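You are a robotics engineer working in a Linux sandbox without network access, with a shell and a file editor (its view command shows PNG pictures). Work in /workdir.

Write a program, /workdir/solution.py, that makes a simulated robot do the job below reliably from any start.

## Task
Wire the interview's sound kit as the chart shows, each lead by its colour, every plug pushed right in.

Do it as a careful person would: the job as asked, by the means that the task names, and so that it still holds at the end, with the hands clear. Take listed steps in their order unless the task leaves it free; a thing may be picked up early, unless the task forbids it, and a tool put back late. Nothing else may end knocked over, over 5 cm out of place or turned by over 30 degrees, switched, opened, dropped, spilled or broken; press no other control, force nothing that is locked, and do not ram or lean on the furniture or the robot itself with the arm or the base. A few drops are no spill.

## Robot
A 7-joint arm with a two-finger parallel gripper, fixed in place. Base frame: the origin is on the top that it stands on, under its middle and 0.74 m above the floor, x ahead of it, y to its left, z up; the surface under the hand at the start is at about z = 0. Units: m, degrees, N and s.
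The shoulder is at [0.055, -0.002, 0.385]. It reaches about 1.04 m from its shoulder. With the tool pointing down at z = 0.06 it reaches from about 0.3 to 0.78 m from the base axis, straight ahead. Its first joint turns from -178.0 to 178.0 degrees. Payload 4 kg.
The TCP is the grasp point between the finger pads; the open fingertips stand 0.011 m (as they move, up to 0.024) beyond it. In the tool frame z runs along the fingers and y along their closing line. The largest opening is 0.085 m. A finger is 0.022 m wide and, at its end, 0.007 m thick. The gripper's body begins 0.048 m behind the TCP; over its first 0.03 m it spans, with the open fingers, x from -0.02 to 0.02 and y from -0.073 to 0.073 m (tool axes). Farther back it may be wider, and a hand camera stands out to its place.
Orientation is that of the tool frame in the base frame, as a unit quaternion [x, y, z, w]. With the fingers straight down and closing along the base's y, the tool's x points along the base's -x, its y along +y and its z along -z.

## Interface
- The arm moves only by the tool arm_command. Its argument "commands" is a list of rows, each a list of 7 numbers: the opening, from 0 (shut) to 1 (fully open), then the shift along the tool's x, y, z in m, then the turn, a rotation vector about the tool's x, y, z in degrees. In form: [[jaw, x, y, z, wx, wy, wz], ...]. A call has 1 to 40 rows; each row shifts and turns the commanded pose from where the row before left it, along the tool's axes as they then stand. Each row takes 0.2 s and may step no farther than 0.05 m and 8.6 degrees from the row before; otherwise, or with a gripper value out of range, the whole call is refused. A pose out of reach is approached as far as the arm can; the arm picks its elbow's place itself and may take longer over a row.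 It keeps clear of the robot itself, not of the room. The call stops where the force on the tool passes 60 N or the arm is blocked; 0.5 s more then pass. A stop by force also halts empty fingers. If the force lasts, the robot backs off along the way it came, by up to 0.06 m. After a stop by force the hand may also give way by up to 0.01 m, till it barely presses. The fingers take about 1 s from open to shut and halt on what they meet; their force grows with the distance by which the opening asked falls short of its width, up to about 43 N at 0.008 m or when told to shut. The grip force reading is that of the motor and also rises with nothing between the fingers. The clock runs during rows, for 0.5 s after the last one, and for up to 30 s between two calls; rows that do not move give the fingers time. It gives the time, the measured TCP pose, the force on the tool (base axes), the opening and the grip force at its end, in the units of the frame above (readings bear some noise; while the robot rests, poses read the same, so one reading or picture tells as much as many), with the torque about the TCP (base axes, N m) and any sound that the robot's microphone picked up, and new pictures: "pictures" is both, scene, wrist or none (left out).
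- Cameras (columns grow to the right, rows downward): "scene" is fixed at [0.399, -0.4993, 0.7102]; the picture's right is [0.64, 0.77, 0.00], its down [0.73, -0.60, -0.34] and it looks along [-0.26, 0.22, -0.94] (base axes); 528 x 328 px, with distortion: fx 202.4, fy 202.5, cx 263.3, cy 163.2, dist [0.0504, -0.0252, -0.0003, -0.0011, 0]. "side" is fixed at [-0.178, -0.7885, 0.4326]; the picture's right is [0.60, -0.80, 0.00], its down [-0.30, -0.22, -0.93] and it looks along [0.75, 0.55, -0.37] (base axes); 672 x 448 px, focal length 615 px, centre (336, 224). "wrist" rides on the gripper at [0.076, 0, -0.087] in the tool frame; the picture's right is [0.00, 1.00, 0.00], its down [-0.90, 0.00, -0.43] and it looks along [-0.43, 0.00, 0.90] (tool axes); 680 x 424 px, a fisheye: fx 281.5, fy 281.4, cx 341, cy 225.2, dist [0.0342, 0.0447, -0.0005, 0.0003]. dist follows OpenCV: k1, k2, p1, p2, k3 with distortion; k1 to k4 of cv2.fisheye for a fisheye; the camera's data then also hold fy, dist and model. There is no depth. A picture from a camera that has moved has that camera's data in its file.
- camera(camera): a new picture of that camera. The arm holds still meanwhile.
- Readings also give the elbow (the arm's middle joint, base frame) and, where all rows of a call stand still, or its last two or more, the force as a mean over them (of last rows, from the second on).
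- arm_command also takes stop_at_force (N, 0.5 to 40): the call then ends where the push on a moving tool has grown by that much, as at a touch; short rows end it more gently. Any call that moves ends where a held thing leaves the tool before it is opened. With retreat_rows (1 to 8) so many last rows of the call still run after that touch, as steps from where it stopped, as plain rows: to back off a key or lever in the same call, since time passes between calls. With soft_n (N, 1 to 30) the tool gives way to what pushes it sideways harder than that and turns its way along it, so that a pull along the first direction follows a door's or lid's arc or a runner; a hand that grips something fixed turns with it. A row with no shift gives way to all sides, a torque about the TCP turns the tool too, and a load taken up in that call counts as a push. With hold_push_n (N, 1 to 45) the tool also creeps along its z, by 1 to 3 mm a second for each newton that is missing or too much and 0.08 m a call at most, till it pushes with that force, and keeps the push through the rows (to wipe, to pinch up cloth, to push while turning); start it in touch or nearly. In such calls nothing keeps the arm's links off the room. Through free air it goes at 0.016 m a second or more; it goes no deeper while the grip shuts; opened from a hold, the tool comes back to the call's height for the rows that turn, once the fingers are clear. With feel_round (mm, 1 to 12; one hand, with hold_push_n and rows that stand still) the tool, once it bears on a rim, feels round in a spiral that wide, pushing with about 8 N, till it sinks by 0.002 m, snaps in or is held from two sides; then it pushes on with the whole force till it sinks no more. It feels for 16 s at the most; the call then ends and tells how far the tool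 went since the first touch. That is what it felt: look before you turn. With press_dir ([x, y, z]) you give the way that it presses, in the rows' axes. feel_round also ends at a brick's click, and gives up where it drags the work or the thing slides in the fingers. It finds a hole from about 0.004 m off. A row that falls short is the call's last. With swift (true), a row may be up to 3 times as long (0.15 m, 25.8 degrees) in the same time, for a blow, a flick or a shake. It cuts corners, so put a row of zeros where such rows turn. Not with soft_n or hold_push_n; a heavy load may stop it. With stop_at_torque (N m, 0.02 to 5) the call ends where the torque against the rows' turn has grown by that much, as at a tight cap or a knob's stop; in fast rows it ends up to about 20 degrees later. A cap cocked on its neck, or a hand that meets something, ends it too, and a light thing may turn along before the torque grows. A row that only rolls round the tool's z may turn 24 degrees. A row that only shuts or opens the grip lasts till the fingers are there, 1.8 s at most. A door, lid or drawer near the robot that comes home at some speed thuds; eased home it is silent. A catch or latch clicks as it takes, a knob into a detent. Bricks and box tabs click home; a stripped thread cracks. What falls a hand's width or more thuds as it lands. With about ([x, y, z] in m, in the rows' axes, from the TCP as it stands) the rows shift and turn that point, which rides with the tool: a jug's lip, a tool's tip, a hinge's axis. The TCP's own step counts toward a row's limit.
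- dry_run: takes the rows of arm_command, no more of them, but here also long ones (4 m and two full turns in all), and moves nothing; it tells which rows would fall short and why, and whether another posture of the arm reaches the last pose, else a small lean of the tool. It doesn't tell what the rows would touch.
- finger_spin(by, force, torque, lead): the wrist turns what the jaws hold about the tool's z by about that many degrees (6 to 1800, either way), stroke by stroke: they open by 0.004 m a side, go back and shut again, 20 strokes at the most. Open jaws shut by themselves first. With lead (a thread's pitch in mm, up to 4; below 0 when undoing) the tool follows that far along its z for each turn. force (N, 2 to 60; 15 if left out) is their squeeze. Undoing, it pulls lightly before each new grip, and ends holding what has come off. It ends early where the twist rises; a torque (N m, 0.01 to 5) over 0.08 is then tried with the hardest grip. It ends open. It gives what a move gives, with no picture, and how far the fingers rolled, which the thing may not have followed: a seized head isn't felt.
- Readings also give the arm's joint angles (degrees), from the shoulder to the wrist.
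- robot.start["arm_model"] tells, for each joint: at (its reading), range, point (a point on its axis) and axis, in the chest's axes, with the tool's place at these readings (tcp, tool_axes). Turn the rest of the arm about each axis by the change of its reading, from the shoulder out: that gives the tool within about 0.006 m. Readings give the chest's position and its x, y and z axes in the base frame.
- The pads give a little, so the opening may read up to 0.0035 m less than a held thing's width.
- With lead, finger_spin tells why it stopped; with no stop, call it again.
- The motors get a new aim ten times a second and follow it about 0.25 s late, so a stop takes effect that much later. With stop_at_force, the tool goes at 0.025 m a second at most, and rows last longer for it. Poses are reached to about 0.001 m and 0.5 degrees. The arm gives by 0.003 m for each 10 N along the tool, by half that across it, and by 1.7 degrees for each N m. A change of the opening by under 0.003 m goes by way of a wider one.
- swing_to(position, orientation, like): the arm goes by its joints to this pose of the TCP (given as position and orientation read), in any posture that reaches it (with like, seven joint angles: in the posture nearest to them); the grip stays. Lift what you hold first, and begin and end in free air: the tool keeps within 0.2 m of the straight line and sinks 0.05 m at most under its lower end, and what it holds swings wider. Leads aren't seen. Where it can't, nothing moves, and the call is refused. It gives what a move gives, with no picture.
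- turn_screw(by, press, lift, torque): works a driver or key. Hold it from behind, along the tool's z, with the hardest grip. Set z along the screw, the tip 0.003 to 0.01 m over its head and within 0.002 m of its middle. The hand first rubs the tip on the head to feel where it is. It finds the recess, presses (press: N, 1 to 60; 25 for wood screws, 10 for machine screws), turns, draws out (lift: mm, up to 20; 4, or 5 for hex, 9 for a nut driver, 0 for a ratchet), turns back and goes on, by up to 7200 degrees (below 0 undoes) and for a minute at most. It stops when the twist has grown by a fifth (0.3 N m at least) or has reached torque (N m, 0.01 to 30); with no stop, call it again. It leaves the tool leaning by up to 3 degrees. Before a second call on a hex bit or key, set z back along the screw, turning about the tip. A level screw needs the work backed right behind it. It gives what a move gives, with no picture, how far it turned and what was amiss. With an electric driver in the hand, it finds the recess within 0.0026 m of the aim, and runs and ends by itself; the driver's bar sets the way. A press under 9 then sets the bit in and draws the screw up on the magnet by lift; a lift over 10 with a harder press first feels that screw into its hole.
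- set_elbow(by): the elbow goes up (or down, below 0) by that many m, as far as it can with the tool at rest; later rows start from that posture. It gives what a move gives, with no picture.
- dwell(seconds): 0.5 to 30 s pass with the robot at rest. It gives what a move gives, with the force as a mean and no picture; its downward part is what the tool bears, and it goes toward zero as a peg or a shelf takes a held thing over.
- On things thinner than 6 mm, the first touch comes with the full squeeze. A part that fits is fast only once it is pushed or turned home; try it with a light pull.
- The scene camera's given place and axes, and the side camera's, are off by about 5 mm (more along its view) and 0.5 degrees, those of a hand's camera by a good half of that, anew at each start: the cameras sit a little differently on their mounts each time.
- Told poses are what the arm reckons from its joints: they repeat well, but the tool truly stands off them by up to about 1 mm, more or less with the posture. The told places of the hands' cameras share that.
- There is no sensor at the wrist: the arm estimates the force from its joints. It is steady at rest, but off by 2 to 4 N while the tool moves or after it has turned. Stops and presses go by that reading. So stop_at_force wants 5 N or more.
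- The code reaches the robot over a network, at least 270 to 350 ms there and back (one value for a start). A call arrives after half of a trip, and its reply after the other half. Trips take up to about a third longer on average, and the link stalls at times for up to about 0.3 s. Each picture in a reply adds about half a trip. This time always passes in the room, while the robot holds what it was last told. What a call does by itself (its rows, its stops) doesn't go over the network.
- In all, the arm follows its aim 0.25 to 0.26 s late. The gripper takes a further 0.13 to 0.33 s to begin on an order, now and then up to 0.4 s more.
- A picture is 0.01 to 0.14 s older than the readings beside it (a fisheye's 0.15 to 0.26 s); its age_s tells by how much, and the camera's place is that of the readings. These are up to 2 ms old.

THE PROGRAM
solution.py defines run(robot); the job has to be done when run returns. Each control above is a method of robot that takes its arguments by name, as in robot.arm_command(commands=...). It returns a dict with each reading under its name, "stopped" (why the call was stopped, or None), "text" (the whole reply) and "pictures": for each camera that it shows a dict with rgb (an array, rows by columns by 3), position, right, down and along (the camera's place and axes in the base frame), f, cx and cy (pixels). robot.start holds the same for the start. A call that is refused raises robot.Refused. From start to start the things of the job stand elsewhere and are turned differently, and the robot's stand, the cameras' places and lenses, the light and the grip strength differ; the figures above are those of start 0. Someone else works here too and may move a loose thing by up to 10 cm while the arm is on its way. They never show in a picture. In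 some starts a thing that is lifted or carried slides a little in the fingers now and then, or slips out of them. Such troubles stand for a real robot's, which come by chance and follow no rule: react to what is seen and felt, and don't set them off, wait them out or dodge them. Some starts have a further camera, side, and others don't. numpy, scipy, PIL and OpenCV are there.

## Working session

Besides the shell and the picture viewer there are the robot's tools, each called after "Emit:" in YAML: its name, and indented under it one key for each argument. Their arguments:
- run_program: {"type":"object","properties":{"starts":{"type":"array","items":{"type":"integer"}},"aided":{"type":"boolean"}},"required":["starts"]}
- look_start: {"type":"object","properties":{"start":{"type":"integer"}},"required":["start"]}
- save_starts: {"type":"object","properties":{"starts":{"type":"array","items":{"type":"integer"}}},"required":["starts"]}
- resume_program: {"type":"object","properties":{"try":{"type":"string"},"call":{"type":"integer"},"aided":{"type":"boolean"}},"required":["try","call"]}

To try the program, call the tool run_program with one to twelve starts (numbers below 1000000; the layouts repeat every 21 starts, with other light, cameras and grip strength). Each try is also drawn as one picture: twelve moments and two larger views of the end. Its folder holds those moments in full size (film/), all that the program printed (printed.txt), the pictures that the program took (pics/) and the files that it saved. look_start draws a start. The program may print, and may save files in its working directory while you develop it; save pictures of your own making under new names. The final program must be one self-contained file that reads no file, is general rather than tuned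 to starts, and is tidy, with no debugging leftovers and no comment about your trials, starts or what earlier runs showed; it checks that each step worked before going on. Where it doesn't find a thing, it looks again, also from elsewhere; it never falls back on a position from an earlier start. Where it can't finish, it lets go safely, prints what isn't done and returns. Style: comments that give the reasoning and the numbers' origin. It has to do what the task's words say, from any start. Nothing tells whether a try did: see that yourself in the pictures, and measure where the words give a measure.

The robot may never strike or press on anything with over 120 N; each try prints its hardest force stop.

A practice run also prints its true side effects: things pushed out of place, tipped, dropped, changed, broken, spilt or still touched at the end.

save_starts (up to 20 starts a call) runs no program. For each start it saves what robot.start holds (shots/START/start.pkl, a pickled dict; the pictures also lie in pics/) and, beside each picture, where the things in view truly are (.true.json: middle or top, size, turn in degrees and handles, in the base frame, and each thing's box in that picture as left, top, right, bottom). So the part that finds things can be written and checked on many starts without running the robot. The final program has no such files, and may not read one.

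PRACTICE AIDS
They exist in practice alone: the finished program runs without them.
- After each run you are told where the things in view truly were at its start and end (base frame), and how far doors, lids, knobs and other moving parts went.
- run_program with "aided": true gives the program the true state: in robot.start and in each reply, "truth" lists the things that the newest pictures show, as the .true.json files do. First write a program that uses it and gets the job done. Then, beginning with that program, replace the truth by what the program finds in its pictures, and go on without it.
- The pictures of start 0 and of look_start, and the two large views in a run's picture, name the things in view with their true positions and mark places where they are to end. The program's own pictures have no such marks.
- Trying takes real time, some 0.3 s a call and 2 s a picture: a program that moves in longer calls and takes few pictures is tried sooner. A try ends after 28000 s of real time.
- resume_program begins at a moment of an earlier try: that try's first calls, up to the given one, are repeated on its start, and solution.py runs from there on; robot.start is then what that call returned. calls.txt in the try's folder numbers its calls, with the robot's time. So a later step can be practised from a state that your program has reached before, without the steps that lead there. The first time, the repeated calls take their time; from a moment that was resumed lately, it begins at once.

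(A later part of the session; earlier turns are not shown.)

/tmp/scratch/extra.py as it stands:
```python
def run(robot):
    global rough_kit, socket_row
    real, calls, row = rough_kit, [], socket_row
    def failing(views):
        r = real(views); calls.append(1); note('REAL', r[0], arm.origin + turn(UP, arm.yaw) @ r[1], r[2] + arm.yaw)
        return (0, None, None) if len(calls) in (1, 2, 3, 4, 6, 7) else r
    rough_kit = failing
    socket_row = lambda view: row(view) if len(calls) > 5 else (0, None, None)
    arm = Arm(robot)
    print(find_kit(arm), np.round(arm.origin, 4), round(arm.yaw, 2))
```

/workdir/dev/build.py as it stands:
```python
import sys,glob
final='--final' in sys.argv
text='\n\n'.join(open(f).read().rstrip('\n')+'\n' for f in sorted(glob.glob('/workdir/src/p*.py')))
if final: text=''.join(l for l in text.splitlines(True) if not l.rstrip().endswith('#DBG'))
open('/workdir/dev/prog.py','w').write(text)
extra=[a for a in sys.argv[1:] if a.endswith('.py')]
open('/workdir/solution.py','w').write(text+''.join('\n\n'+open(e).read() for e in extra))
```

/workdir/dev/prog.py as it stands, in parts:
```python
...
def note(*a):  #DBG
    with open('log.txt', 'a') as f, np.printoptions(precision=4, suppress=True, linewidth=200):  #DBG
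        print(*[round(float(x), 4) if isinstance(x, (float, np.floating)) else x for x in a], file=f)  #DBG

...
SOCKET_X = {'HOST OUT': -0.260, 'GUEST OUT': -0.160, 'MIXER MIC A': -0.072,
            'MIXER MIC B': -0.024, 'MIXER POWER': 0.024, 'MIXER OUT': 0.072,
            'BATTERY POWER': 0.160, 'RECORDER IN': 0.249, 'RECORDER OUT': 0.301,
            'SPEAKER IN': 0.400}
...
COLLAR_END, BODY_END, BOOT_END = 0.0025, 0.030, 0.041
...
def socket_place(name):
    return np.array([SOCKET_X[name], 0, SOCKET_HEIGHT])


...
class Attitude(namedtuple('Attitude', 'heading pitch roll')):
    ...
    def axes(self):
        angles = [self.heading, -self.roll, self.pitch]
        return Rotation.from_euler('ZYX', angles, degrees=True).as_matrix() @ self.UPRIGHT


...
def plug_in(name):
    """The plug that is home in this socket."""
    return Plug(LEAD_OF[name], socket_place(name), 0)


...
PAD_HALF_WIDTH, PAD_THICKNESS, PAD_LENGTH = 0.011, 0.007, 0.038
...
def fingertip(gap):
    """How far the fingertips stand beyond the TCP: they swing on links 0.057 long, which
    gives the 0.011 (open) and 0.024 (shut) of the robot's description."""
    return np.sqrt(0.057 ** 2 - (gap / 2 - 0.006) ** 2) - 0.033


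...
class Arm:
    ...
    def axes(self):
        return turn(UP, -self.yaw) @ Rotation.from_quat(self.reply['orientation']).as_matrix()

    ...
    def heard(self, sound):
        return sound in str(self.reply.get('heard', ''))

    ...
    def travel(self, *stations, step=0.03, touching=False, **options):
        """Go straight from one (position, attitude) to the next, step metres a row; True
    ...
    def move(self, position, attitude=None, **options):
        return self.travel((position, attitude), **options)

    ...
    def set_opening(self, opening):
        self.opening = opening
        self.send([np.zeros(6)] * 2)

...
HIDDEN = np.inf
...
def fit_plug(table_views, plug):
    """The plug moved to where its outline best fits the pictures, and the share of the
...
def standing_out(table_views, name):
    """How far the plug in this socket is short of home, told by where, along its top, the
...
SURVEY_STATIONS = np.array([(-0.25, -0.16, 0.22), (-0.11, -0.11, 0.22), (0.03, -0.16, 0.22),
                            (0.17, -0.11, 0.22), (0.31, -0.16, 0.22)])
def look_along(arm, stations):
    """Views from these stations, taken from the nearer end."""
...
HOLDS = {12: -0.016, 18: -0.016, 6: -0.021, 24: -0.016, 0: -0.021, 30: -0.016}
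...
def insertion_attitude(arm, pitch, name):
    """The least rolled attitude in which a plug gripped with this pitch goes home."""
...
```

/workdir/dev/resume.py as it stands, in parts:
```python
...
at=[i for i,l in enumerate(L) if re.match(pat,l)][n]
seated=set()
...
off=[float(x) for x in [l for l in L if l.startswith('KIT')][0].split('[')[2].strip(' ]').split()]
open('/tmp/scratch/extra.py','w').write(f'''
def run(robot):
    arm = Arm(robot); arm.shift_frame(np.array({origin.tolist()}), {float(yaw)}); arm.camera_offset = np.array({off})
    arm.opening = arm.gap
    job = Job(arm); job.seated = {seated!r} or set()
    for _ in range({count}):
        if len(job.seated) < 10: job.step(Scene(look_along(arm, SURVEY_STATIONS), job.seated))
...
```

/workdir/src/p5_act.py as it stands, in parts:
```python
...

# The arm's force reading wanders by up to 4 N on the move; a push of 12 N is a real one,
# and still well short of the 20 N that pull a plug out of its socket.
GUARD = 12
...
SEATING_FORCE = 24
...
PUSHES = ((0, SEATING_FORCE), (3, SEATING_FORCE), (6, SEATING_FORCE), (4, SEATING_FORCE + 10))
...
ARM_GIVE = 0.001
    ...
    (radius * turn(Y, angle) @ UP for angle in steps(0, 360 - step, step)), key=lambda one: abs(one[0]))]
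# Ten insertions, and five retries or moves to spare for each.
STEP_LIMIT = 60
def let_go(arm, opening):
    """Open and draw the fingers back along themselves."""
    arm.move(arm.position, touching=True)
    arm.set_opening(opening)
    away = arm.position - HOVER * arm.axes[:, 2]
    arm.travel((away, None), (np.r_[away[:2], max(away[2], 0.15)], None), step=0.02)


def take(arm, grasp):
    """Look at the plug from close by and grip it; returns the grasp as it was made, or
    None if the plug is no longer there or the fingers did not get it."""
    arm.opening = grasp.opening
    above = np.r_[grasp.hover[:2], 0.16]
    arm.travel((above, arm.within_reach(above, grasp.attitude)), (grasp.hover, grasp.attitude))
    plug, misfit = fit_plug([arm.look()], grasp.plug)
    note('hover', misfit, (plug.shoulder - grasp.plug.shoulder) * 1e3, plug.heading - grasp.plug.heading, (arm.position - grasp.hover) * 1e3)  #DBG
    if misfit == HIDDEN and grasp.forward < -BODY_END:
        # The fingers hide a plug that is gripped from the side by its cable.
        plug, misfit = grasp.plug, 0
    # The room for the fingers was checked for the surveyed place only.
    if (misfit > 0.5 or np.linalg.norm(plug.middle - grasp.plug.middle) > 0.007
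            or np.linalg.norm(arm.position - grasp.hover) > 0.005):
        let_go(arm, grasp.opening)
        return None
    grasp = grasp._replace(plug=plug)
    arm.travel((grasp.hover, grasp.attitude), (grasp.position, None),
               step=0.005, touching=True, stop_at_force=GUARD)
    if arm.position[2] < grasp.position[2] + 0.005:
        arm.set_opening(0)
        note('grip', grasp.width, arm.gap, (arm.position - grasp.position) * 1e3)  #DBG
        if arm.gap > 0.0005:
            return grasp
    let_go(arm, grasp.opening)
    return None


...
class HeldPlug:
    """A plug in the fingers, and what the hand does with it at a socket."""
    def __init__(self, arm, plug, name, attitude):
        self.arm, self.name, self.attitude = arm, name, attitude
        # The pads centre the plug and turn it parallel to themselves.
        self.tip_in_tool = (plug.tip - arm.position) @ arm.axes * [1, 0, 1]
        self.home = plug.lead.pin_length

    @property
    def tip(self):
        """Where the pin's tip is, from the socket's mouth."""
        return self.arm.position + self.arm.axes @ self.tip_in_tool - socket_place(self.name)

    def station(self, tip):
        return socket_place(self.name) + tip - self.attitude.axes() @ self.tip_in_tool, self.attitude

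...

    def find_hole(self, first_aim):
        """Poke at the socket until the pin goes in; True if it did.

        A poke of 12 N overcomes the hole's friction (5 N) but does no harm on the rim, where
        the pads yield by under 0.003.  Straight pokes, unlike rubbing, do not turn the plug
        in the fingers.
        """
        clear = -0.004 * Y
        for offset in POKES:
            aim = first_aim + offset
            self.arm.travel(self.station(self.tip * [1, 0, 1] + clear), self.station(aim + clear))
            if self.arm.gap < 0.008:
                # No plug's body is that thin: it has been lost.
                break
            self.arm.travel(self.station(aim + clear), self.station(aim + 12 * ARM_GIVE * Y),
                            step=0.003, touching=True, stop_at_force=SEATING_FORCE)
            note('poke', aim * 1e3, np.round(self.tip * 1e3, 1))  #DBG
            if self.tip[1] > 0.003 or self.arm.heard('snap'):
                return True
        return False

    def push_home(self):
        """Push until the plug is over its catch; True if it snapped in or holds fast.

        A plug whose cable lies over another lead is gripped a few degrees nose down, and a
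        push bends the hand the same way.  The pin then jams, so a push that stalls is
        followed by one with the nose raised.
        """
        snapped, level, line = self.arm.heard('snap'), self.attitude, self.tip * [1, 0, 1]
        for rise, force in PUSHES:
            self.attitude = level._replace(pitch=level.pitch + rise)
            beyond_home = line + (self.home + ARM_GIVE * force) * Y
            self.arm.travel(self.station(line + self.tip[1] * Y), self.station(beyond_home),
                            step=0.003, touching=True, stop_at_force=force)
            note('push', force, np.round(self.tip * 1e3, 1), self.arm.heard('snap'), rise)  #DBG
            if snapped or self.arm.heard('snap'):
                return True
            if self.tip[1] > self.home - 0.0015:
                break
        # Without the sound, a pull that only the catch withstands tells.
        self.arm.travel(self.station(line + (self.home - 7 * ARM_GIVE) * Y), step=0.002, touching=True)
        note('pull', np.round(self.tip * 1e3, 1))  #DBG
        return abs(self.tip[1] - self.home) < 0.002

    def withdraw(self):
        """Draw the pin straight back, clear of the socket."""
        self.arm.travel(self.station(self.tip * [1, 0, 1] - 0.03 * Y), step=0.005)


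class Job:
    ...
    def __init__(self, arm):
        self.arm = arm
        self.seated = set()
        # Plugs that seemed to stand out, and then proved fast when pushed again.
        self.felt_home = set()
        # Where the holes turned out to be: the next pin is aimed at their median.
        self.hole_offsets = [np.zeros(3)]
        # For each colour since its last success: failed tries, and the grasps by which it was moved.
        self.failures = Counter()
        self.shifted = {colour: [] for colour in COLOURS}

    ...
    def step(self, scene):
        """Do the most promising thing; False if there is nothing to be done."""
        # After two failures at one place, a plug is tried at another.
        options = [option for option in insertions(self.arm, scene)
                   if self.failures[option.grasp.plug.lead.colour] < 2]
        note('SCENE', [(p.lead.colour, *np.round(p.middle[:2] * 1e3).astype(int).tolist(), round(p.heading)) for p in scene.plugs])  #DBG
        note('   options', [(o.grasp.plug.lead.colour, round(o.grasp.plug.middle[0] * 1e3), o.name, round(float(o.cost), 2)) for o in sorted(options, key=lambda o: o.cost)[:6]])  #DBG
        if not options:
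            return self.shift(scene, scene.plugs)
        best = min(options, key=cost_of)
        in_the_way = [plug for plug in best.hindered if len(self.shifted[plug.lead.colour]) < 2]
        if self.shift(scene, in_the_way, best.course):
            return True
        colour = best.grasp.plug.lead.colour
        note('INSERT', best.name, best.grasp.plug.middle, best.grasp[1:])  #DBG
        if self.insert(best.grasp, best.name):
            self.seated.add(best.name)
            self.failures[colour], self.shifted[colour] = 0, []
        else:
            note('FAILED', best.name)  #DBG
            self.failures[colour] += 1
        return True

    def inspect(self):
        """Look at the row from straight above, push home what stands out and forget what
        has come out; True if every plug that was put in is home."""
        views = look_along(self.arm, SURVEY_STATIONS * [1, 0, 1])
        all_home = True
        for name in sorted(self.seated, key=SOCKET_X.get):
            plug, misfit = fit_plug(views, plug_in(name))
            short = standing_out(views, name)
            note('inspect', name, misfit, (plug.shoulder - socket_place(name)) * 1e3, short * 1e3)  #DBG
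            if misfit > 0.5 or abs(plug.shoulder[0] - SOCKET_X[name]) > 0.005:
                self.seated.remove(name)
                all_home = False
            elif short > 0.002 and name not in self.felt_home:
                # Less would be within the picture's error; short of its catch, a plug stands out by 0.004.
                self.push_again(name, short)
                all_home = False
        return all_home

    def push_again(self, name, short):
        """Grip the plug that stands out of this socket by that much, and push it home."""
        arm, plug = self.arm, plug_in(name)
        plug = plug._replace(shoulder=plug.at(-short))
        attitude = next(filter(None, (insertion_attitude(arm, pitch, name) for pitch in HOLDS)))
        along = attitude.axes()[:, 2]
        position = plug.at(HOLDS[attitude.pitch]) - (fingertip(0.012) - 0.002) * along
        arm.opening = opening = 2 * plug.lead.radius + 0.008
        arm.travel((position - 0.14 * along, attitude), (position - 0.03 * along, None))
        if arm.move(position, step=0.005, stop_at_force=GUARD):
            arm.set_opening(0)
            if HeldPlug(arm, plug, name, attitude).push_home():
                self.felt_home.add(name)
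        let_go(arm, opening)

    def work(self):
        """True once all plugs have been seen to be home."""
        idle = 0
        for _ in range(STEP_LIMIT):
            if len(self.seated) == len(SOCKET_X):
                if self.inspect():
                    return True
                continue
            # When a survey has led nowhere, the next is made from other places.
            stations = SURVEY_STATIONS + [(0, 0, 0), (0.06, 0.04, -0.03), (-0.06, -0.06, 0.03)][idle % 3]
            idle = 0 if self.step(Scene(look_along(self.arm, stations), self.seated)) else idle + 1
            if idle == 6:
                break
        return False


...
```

```bash
cd /workdir && python3 - <<'E'
def sub(p, old, new):
    s=open(p).read()
    assert s.count(old)==1, (p, old, s.count(old))
    open(p,'w').write(s.replace(old,new))
def between(p,a,b):
    s=open(p).read(); return s[s.index(a):s.index(b)]
p='src/p5_act.py'
sub(p, between(p,"    def push_home(self):","    def withdraw(self):"), '''    def push_home(self):
        """Push until the plug snaps over its catch or the hand is as far as home; True if so.

        A plug whose cable lies over another lead is gripped a few degrees nose down, and a
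        push bends the hand the same way.  The pin then jams, so a push that stalls is
        followed by one with the nose raised.
        """
        level, line = self.attitude, self.tip * [1, 0, 1]
        for rise, force in PUSHES:
            self.attitude = level._replace(pitch=level.pitch + rise)
            self.push(line + self.tip[1] * Y, line + (self.home + ARM_GIVE * force) * Y, force)
            note('push', force, np.round(self.tip * 1e3, 1), self.snapped, rise)  #DBG
            if self.snapped or self.tip[1] > self.home - 0.0015:
                return True
        return False

''')
sub(p, '''            self.arm.travel(self.station(aim + clear), self.station(aim + 12 * ARM_GIVE * Y),
                            step=0.003, touching=True, stop_at_force=SEATING_FORCE)
''', '''            self.push(aim + clear, aim + 12 * ARM_GIVE * Y, SEATING_FORCE)
''')
sub(p, "            if self.tip[1] > 0.003 or self.arm.heard('snap'):", "            if self.tip[1] > 0.003 or self.snapped:")
sub(p, '''    def find_hole(self, first_aim):''', '''    def push(self, start, end, force):
        """Drive the tip from start toward end with at most that force, and listen."""
        self.arm.travel(self.station(start), self.station(end), step=0.003, touching=True, stop_at_force=force)
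        self.snapped = self.snapped or self.arm.heard('snap')

    def find_hole(self, first_aim):''')
sub(p, '''        self.home = plug.lead.pin_length
''', '''        self.home = plug.lead.pin_length
        self.snapped = False
''')
sub(p, '''        # Plugs that seemed to stand out, and then proved fast when pushed again.
        self.felt_home = set()
''', '''        self.pushed_again = set()
''')
sub(p, '''                    let_go(arm, grasp.opening)
                    return True
''', '''                    let_go(arm, grasp.opening)
                    self.seated.add(name)
                    if not held.snapped:
                        # The plug may only have slid in the fingers.
                        self.inspect()
                    return name in self.seated
''')
sub(p, '''            self.seated.add(best.name)
''', '')
sub(p, between(p,"    def inspect(self):","    def work(self):"), '''    def inspect(self):
        """Look at the row from straight above, push home what stands out and forget what
        has come out; True if no plug that was put in needed either."""
        views = look_along(self.arm, SURVEY_STATIONS * [1, 0, 1])
        all_home = True
        for name in sorted(self.seated, key=SOCKET_X.get):
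            plug, misfit = fit_plug(views, plug_in(name))
            short = standing_out(views, name)
            note('inspect', name, misfit, (plug.shoulder - socket_place(name)) * 1e3, short * 1e3)  #DBG
            if misfit == HIDDEN:
                continue
            if misfit > 0.5 or abs(plug.shoulder[0] - SOCKET_X[name]) > 0.005:
                self.seated.remove(name)
                all_home = False
            elif short > (SURELY_OUT if name in self.pushed_again else PERHAPS_OUT):
                self.push_again(name, short)
                all_home = False
        return all_home

    def push_again(self, name, short):
        """Push home the plug that stands out of this socket by that much.

        The fingers shut on its boot, 0.003 behind the body, and then bear on the body's
        back, so that the push does not depend on their friction.
        """
        self.pushed_again.add(name)
        arm, home = self.arm, plug_in(name)
        plug = home._replace(shoulder=home.at(-short - 0.003))
        attitude = next(filter(None, (insertion_attitude(arm, pitch, name) for pitch in HOLDS)))
        along = attitude.axes()[:, 2]
        position = plug.at(-BODY_END - PAD_HALF_WIDTH) - (fingertip(0.008) - 0.005) * along
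        arm.opening = opening = 2 * plug.lead.radius + 0.006
        arm.travel((position - 0.14 * along, attitude), (position - 0.03 * along, None))
        if arm.move(position, step=0.005, stop_at_force=GUARD):
            arm.set_opening(0)
            HeldPlug(arm, plug, name, attitude).push_home()
        let_go(arm, opening)

''')
sub(p, '''# Ten insertions, and five''', '''# A picture tells how far a plug stands out to about 0.001, and to 0.0025 at worst.  A doubtful
# plug gets one more push, and one that is surely out as many as it takes.
PERHAPS_OUT, SURELY_OUT = 0.0015, 0.003
# Ten insertions, and five''')
sub(p, '''# The arm's force reading wanders by up to 4 N on the move; a push of 12 N is a real one,
# and still well short of the 20 N that pull a plug out of its socket.''', '''# The arm's force reading wanders by up to 4 N on the move; a push of 12 N is a real one,
# and still short of the 15 to 20 N that pull a plug out of its socket.''')
E
python3 dev/resume.py 015_start1013 "inspect" 10 && python3 - <<'E'
s=open('/tmp/scratch/extra.py').read()
s=s[:s.index("    for _ in range")]+'''    print(job.work())
    for name in SOCKET_X:
        if name not in job.pushed_again: note('FORCED', name); job.push_again(name, 0.0005)
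    print(job.work())
'''
open('/tmp/scratch/extra.py','w').write(s)
E
python3 dev/build.py /tmp/scratch/extra.py
```

```text
call 310 ['BATTERY POWER', 'GUEST OUT', 'HOST OUT', 'MIXER MIC A', 'MIXER MIC B', 'MIXER OUT', 'MIXER POWER', 'RECORDER IN', 'RECORDER OUT', 'SPEAKER IN']
```

Emit:
resume_program:
  try: "015_start1013"
  call: 310

```text
start 1013: the program ran to its end; ended at 907 s after 107 calls; force stops 0; side effects: none; picture: runs/016_start1013/film.png
truly, at the start (base frame, m): red lead middle [0.475, -0.095, 0.003]; red plug middle [0.359, -0.065, 0.007], turned 61.0 degrees; red plug middle [0.388, -0.013, 0.007], turned 61.0 degrees; yellow lead middle [0.53, 0.014, 0.003]; yellow plug middle [0.43, 0.081, 0.007], turned 42.0 degrees; yellow plug middle [0.475, 0.121, 0.007], turned 42.0 degrees; black lead middle [0.653, 0.154, 0.002]; black plug middle [0.545, 0.175, 0.006], turned 63.0 degrees; black plug middle [0.572, 0.228, 0.006], turned 63.0 degrees; blue lead middle [0.74, 0.251, 0.006]; blue plug middle [0.629, 0.254, 0.006], turned 71.0 degrees; blue plug middle [0.648, 0.311, 0.006], turned 71.0 degrees; green lead middle [0.808, 0.187, 0.002]; green plug middle [0.741, 0.277, 0.006], turned 21.0 degrees; green plug middle [0.797, 0.298, 0.006], turned 21.0 degrees; wiring chart middle [0.248, 0.415, 0.133], turned 47.0 degrees
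truly, at the end (base frame, m): red lead middle [0.369, 0.008, 0.019]; red plug middle [0.23, 0.018, 0.038], turned 45.0 degrees; red plug middle [0.363, 0.15, 0.038], turned 45.0 degrees; yellow lead middle [0.433, 0.064, 0.019]; yellow plug middle [0.301, 0.088, 0.038], turned 45.0 degrees; yellow plug middle [0.397, 0.185, 0.038], turned 45.0 degrees; black lead middle [0.556, 0.187, 0.02]; black plug middle [0.438, 0.211, 0.038], turned 45.0 degrees; black plug middle [0.534, 0.307, 0.038], turned 44.0 degrees; blue lead middle [0.605, 0.241, 0.024]; blue plug middle [0.47, 0.247, 0.038], turned 45.0 degrees; blue plug middle [0.595, 0.372, 0.038], turned 45.0 degrees; green lead middle [0.743, 0.37, 0.02]; green plug middle [0.632, 0.408, 0.038], turned 44.0 degrees; green plug middle [0.702, 0.479, 0.038], turned 45.0 degrees; wiring chart middle [0.248, 0.415, 0.133], turned 47.0 degrees
True
True
```

```bash
cd /workdir && awk '/^(push|FORCED)/{print} /^inspect/{printf "%s ", $NF; if($2=="SPEAKER")print ""} /stop_at_force.: (12|24|34)/{n=split($0,a,"\\] "); print "     ", substr($0,1,10), a[3] "]", substr(a[4],1,30)}' runs/016_start1013/log.txt | sed 's/  */ /g' | cut -c1-110 | paste -sd' ' | sed 's/FORCED/\nFORCED/g' | cut -c1-900
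```

```text
1.7 cmd 8 { [1.3, 0.5, 2.7] 0.0195   cmd 12 [0.5, -1.8, 0.1] 0.0057 stopped in row 9: the f push 24 [-0.2 28.9 0.9] False 0 1.7 cmd 8 { [1.5, -0.4, 1.1] 0.02   cmd 12 [-0.7, -2.0, -0.2] 0.0075 stopped in row 9: the f push 24 [ 0.7 28.4 -1.7] False 0  cmd 12 [-1.1, -0.4, 1.8] 0.0075 stopped in row 9: the f push 24 [ 0.4 28.3 0.4] False 3  cmd 13 [-0.5, -1.7, 3.9] 0.0075 stopped in row 9: the f push 24 [ 0.5 28.2 3.4] False 6  cmd 14 [-0.7, 0.0, 0.1] 0.0081 stopped in row 10: the  push 34 [ 0.6 28.5 -0.4] False 4 1.7 cmd 7 { [1.6, -0.7, -0.6] 0.0208   cmd 12 [-1.9, -0.7, -1.0] 0.0075 stopped in row 10: the  push 24 [ 0.5 28.7 -1.9] False 0 7.3 cmd 7 { [1.0, 1.3, 1.5] 0.0195   cmd 14 [0.9, -1.2, -1.2] 0.0081 stopped in row 12: the  push 24 [ 0.3 28.5 -2. ] False 0  cmd 12 [-0.3, 1.7, 1.2] 0.0081 stopped in row 11: the  push 24 [ 0.6 28.6 0.1] False 3 1.5 cmd 7 { [-0.5, 2.0, 0.5] 0.0179   cm
FORCED BATTERY POWER  cmd 7 { [-0.9, 1.4, 1.9] 0.0177   cmd 12 [0.6, -1.2, -0.3] 0.0075 stopped in row 12: the  push 24 [ 0.2 9.2 -1.2] False 0 
FORCED RECORDER IN  cmd 7 { [-1.5, -1.2, 0.2] 0.0185   cmd 12 [-1.8, -2.3, -0.8] 0.0081 stopped in row 12: the  push 24 [ 0.7 13.2 -0.8] False 0 
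FORCED RECORDER OUT  cmd 7 { [-1.5, -0.9, 1.7] 0.0177   cmd 12 [16.5, -17.0, -0.1] 0.0075  push 24 [ 0.8 13. 0.4] False 0 
FORCED SPEAKER IN  cmd 7 { [-0.9, 1.9, -1.9] 0.0179   cmd 12 [14.3, -16.0, 0.5] 0.0073  push 24 [ 1.9 10.8 -0.6] False 0  cmd 21 [15.5, -16.4, 0.2] 0.0073  push 24 [ 1.7 11.1 0.5] False 3  cmd 20 [12.2, -14.4, 0.4] 0.0073  push 24 [ 1.3 12.5 0.9] False 6  cmd 22 [17.4, -20.3, 1.0] 0.0075  push 34 [ 1.6 14. -0.3] False 4 1.3 1.7 1.9 1.9 1.3 1.3 1.3 0.5 0.9 0.3 
```

```bash
cd /workdir && python3 - <<'E'
def sub(p, old, new):
    s=open(p).read()
    assert s.count(old)==1, (p, old, s.count(old))
    open(p,'w').write(s.replace(old,new))
p='src/p5_act.py'
sub(p,"PERHAPS_OUT, SURELY_OUT = 0.0015, 0.003","PERHAPS_OUT, SURELY_OUT = 0.002, 0.003")
sub(p,"plug = home._replace(shoulder=home.at(-short - 0.003))","plug = home._replace(shoulder=home.at(-short - 0.001))")
sub(p,"position = plug.at(-BODY_END - PAD_HALF_WIDTH) - (","position = plug.at(-BODY_END - PAD_HALF_WIDTH - 0.002) - (")
sub(p,'''The fingers shut on its boot, 0.003 behind the body, and then bear on the body's
        back, so that the push does not depend on their friction.''','''The fingers shut on its boot, just behind the body, and then bear on the body's
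        back, so that the push does not depend on their friction.''')
E
python3 dev/resume.py 015_start1016 "SCENE" 0 && python3 - <<'E'
s=open('/tmp/scratch/extra.py').read()
s=s[:s.index("    for _ in range")]+'''    real, skipped = HeldPlug.push_home, set()
    def weak(self):
        if self.name in skipped: return real(self)
        skipped.add(self.name); note('WEAK', self.name, self.tip * 1e3)
        if self.home > 0.02: self.push(self.tip, self.tip * [1, 0, 1] + 0.031 * Y, 24)
        return True
    HeldPlug.push_home = weak
    print(job.work())
'''
open('/tmp/scratch/extra.py','w').write(s)
E
python3 dev/build.py /tmp/scratch/extra.py
```

```text
call 25 []
```

Emit:
resume_program:
  try: "015_start1016"
  call: 25

```text
start 1016: the program crashed; ended at 48 s after 1 calls; force stops 0; side effects: none; picture: runs/017_start1016/film.png
truly, at the start (base frame, m): red lead middle [0.431, -0.058, 0.004]; red plug middle [0.314, -0.047, 0.007], turned 73.0 degrees; red plug middle [0.322, -0.012, 0.007], turned 78.0 degrees; yellow lead middle [0.474, 0.006, 0.003]; yellow plug middle [0.387, 0.09, 0.007], turned 35.0 degrees; yellow plug middle [0.439, 0.121, 0.007], turned 31.0 degrees; black lead middle [0.624, 0.13, 0.002]; black plug middle [0.527, 0.182, 0.006], turned 46.0 degrees; black plug middle [0.568, 0.225, 0.006], turned 46.0 degrees; blue lead middle [0.663, 0.213, 0.002]; blue plug middle [0.583, 0.292, 0.006], turned 30.0 degrees; blue plug middle [0.635, 0.322, 0.006], turned 30.0 degrees; green lead middle [0.805, 0.284, 0.002]; green plug middle [0.714, 0.351, 0.006], turned 38.0 degrees; green plug middle [0.762, 0.388, 0.006], turned 38.0 degrees
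truly, at the end (base frame, m): red lead middle [0.431, -0.058, 0.004]; red plug middle [0.314, -0.047, 0.007], turned 73.0 degrees; red plug middle [0.322, -0.012, 0.007], turned 78.0 degrees; yellow lead middle [0.474, 0.006, 0.003]; yellow plug middle [0.387, 0.09, 0.007], turned 35.0 degrees; yellow plug middle [0.439, 0.121, 0.007], turned 31.0 degrees; black lead middle [0.624, 0.13, 0.002]; black plug middle [0.527, 0.182, 0.006], turned 46.0 degrees; black plug middle [0.568, 0.225, 0.006], turned 46.0 degrees; blue lead middle [0.663, 0.213, 0.002]; blue plug middle [0.583, 0.292, 0.006], turned 30.0 degrees; blue plug middle [0.635, 0.322, 0.006], turned 30.0 degrees; green lead middle [0.805, 0.284, 0.002]; green plug middle [0.714, 0.351, 0.006], turned 38.0 degrees; green plug middle [0.762, 0.388, 0.006], turned 38.0 degrees
Traceback (most recent call last):
  File "solution.py", line 1371, in run
    print(job.work())
          ~~~~~~~~^^
  File "solution.py", line 1334, in work
    idle = 0 if self.step(Scene(look_along(self.arm, stations), self.seated)) else idle + 1
                                ~~~~~~~~~~^^^^^^^^^^^^^^^^^^^^
  File "solution.py", line 769, in look_along
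    arm.move(station, arm.within_reach(station, Attitude(0, 0, 0)), step=0.04)
    ~~~~~~~~^^^^^^^^^^^^^^^^^^^^^^^^^^^^^^^^^^^^^^^^^^^^^^^^^^^^^^^^^^^^^^^^^^
  File "solution.py", line 330, in move
    return self.travel((position, attitude), **options)
           ~~~~~~~~~~~^^^^^^^^^^^^^^^^^^^^^^^^^^^^^^^^^
  File "solution.py", line 313, in travel
    arrived = self.send(rows + [np.zeros(6)], **options)
  File "solution.py", line 295, in send
    self.reply = self.robot.arm_command(commands=rows[first:first + 40],
                 ~~~~~~~~~~~~~~~~~~~~~~^^^^^^^^^^^^^^^^^^^^^^^^^^^^^^^^^
Refused: 1.0011764705882351 is not a number from 0 to 1
```

```bash
cd /workdir && sed -i 's/arm.opening = arm.gap/arm.opening = min(arm.gap, FULL_GAP)/' dev/resume.py /tmp/scratch/extra.py && python3 dev/build.py /tmp/scratch/extra.py
```

```text
(no output)
```

Emit:
resume_program:
  try: "015_start1016"
  call: 25

```text
start 1016: the program ran to its end; ended at 840 s after 405 calls; force stops 0; side effects: none; picture: runs/018_start1016/film.png
truly, at the start (base frame, m): red lead middle [0.431, -0.058, 0.004]; red plug middle [0.314, -0.047, 0.007], turned 73.0 degrees; red plug middle [0.322, -0.012, 0.007], turned 78.0 degrees; yellow lead middle [0.474, 0.006, 0.003]; yellow plug middle [0.387, 0.09, 0.007], turned 35.0 degrees; yellow plug middle [0.439, 0.121, 0.007], turned 31.0 degrees; black lead middle [0.624, 0.13, 0.002]; black plug middle [0.527, 0.182, 0.006], turned 46.0 degrees; black plug middle [0.568, 0.225, 0.006], turned 46.0 degrees; blue lead middle [0.663, 0.213, 0.002]; blue plug middle [0.583, 0.292, 0.006], turned 30.0 degrees; blue plug middle [0.635, 0.322, 0.006], turned 30.0 degrees; green lead middle [0.805, 0.284, 0.002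]; green plug middle [0.714, 0.351, 0.006], turned 38.0 degrees; green plug middle [0.762, 0.388, 0.006], turned 38.0 degrees
truly, at the end (base frame, m): red lead middle [0.371, 0.009, 0.021]; red plug middle [0.23, 0.018, 0.038], turned 45.0 degrees; red plug middle [0.363, 0.151, 0.038], turned 45.0 degrees; yellow lead middle [0.428, 0.058, 0.019]; yellow plug middle [0.3, 0.088, 0.038], turned 45.0 degrees; yellow plug middle [0.397, 0.185, 0.038], turned 45.0 degrees; black lead middle [0.556, 0.186, 0.017]; black plug middle [0.438, 0.211, 0.038], turned 46.0 degrees; black plug middle [0.534, 0.307, 0.037], turned 44.0 degrees; blue lead middle [0.602, 0.239, 0.021]; blue plug middle [0.47, 0.247, 0.038], turned 45.0 degrees; blue plug middle [0.595, 0.372, 0.038], turned 45.0 degrees; green lead middle [0.742, 0.369, 0.02]; green plug middle [0.632, 0.409, 0.038], turned 45.0 degrees; green plug middle [0.702, 0.479, 0.038], turned 45.0 degrees; wiring chart middle [0.262, 0.41, 0.133], turned 46.0 degrees
True
```

```bash
cd /workdir && awk '/^(push|WEAK|FAILED|SHIFT)/{printf "%s | ", $0} /^INSERT/{print ""} /^inspect/{if($NF>1.5)printf "(%s %s %s) ", $2,$3,$NF}' runs/018_start1016/log.txt | sed 's/  */ /g' | cut -c1-260; python3 dev/build.py; rm -rf keep/src_019; cp -r src keep/src_019
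```

```text
WEAK RECORDER IN [0.0294 7.6274 0.0646] | (RECORDER IN 6.9) push 24 [ 0.2 12.1 -1.1] True 0 | 
WEAK MIXER MIC B [ 0.2222 10.9268 0.0713] | (MIXER MIC 4.3) push 24 [ 1.2 28.6 -1.1] True 0 | 
WEAK GUEST OUT [ 0.3595 10.6359 -0.1262] | (GUEST OUT 3.7) push 24 [ 0.7 28.3 -0.3] True 0 | 
WEAK BATTERY POWER [ 0.3673 4.516 -0.4422] | (BATTERY POWER 5.3) push 24 [ 0.8 9. -0.5] True 0 | 
WEAK MIXER POWER [0.0753 4.6753 0.0836] | (MIXER POWER 4.3) push 24 [ 0.9 8.9 -0.5] True 0 | 
WEAK HOST OUT [ 0.0767 10.8185 0.1482] | (HOST OUT 4.5) push 24 [ 1. 28.9 -1.2] True 0 | 
WEAK MIXER MIC A [ 0.3081 10.5056 -0.1143] | (MIXER MIC 4.1) push 24 [ 1. 28.7 -1.9] True 0 | 
WEAK MIXER OUT [0.1423 7.4993 0.0679] | (MIXER OUT 6.5) push 24 [ 0.6 13. -1.4] True 0 | (BATTERY POWER 1.7) 
WEAK RECORDER OUT [ 0.1694 6.9598 -0.3316] | (BATTERY POWER 1.7) (RECORDER OUT 6.1) push 24 [ 0.4 12.8 -0.9] True 0 | 
WEAK SPEAKER IN [0.2527 6.6264 0.4767] | (BATTERY POWER 1.9) (SPEAKER IN 6.7) push 24 [ 1.7 12.4 -0.2] True 0 | (BATTERY POWER 2.1) 
```

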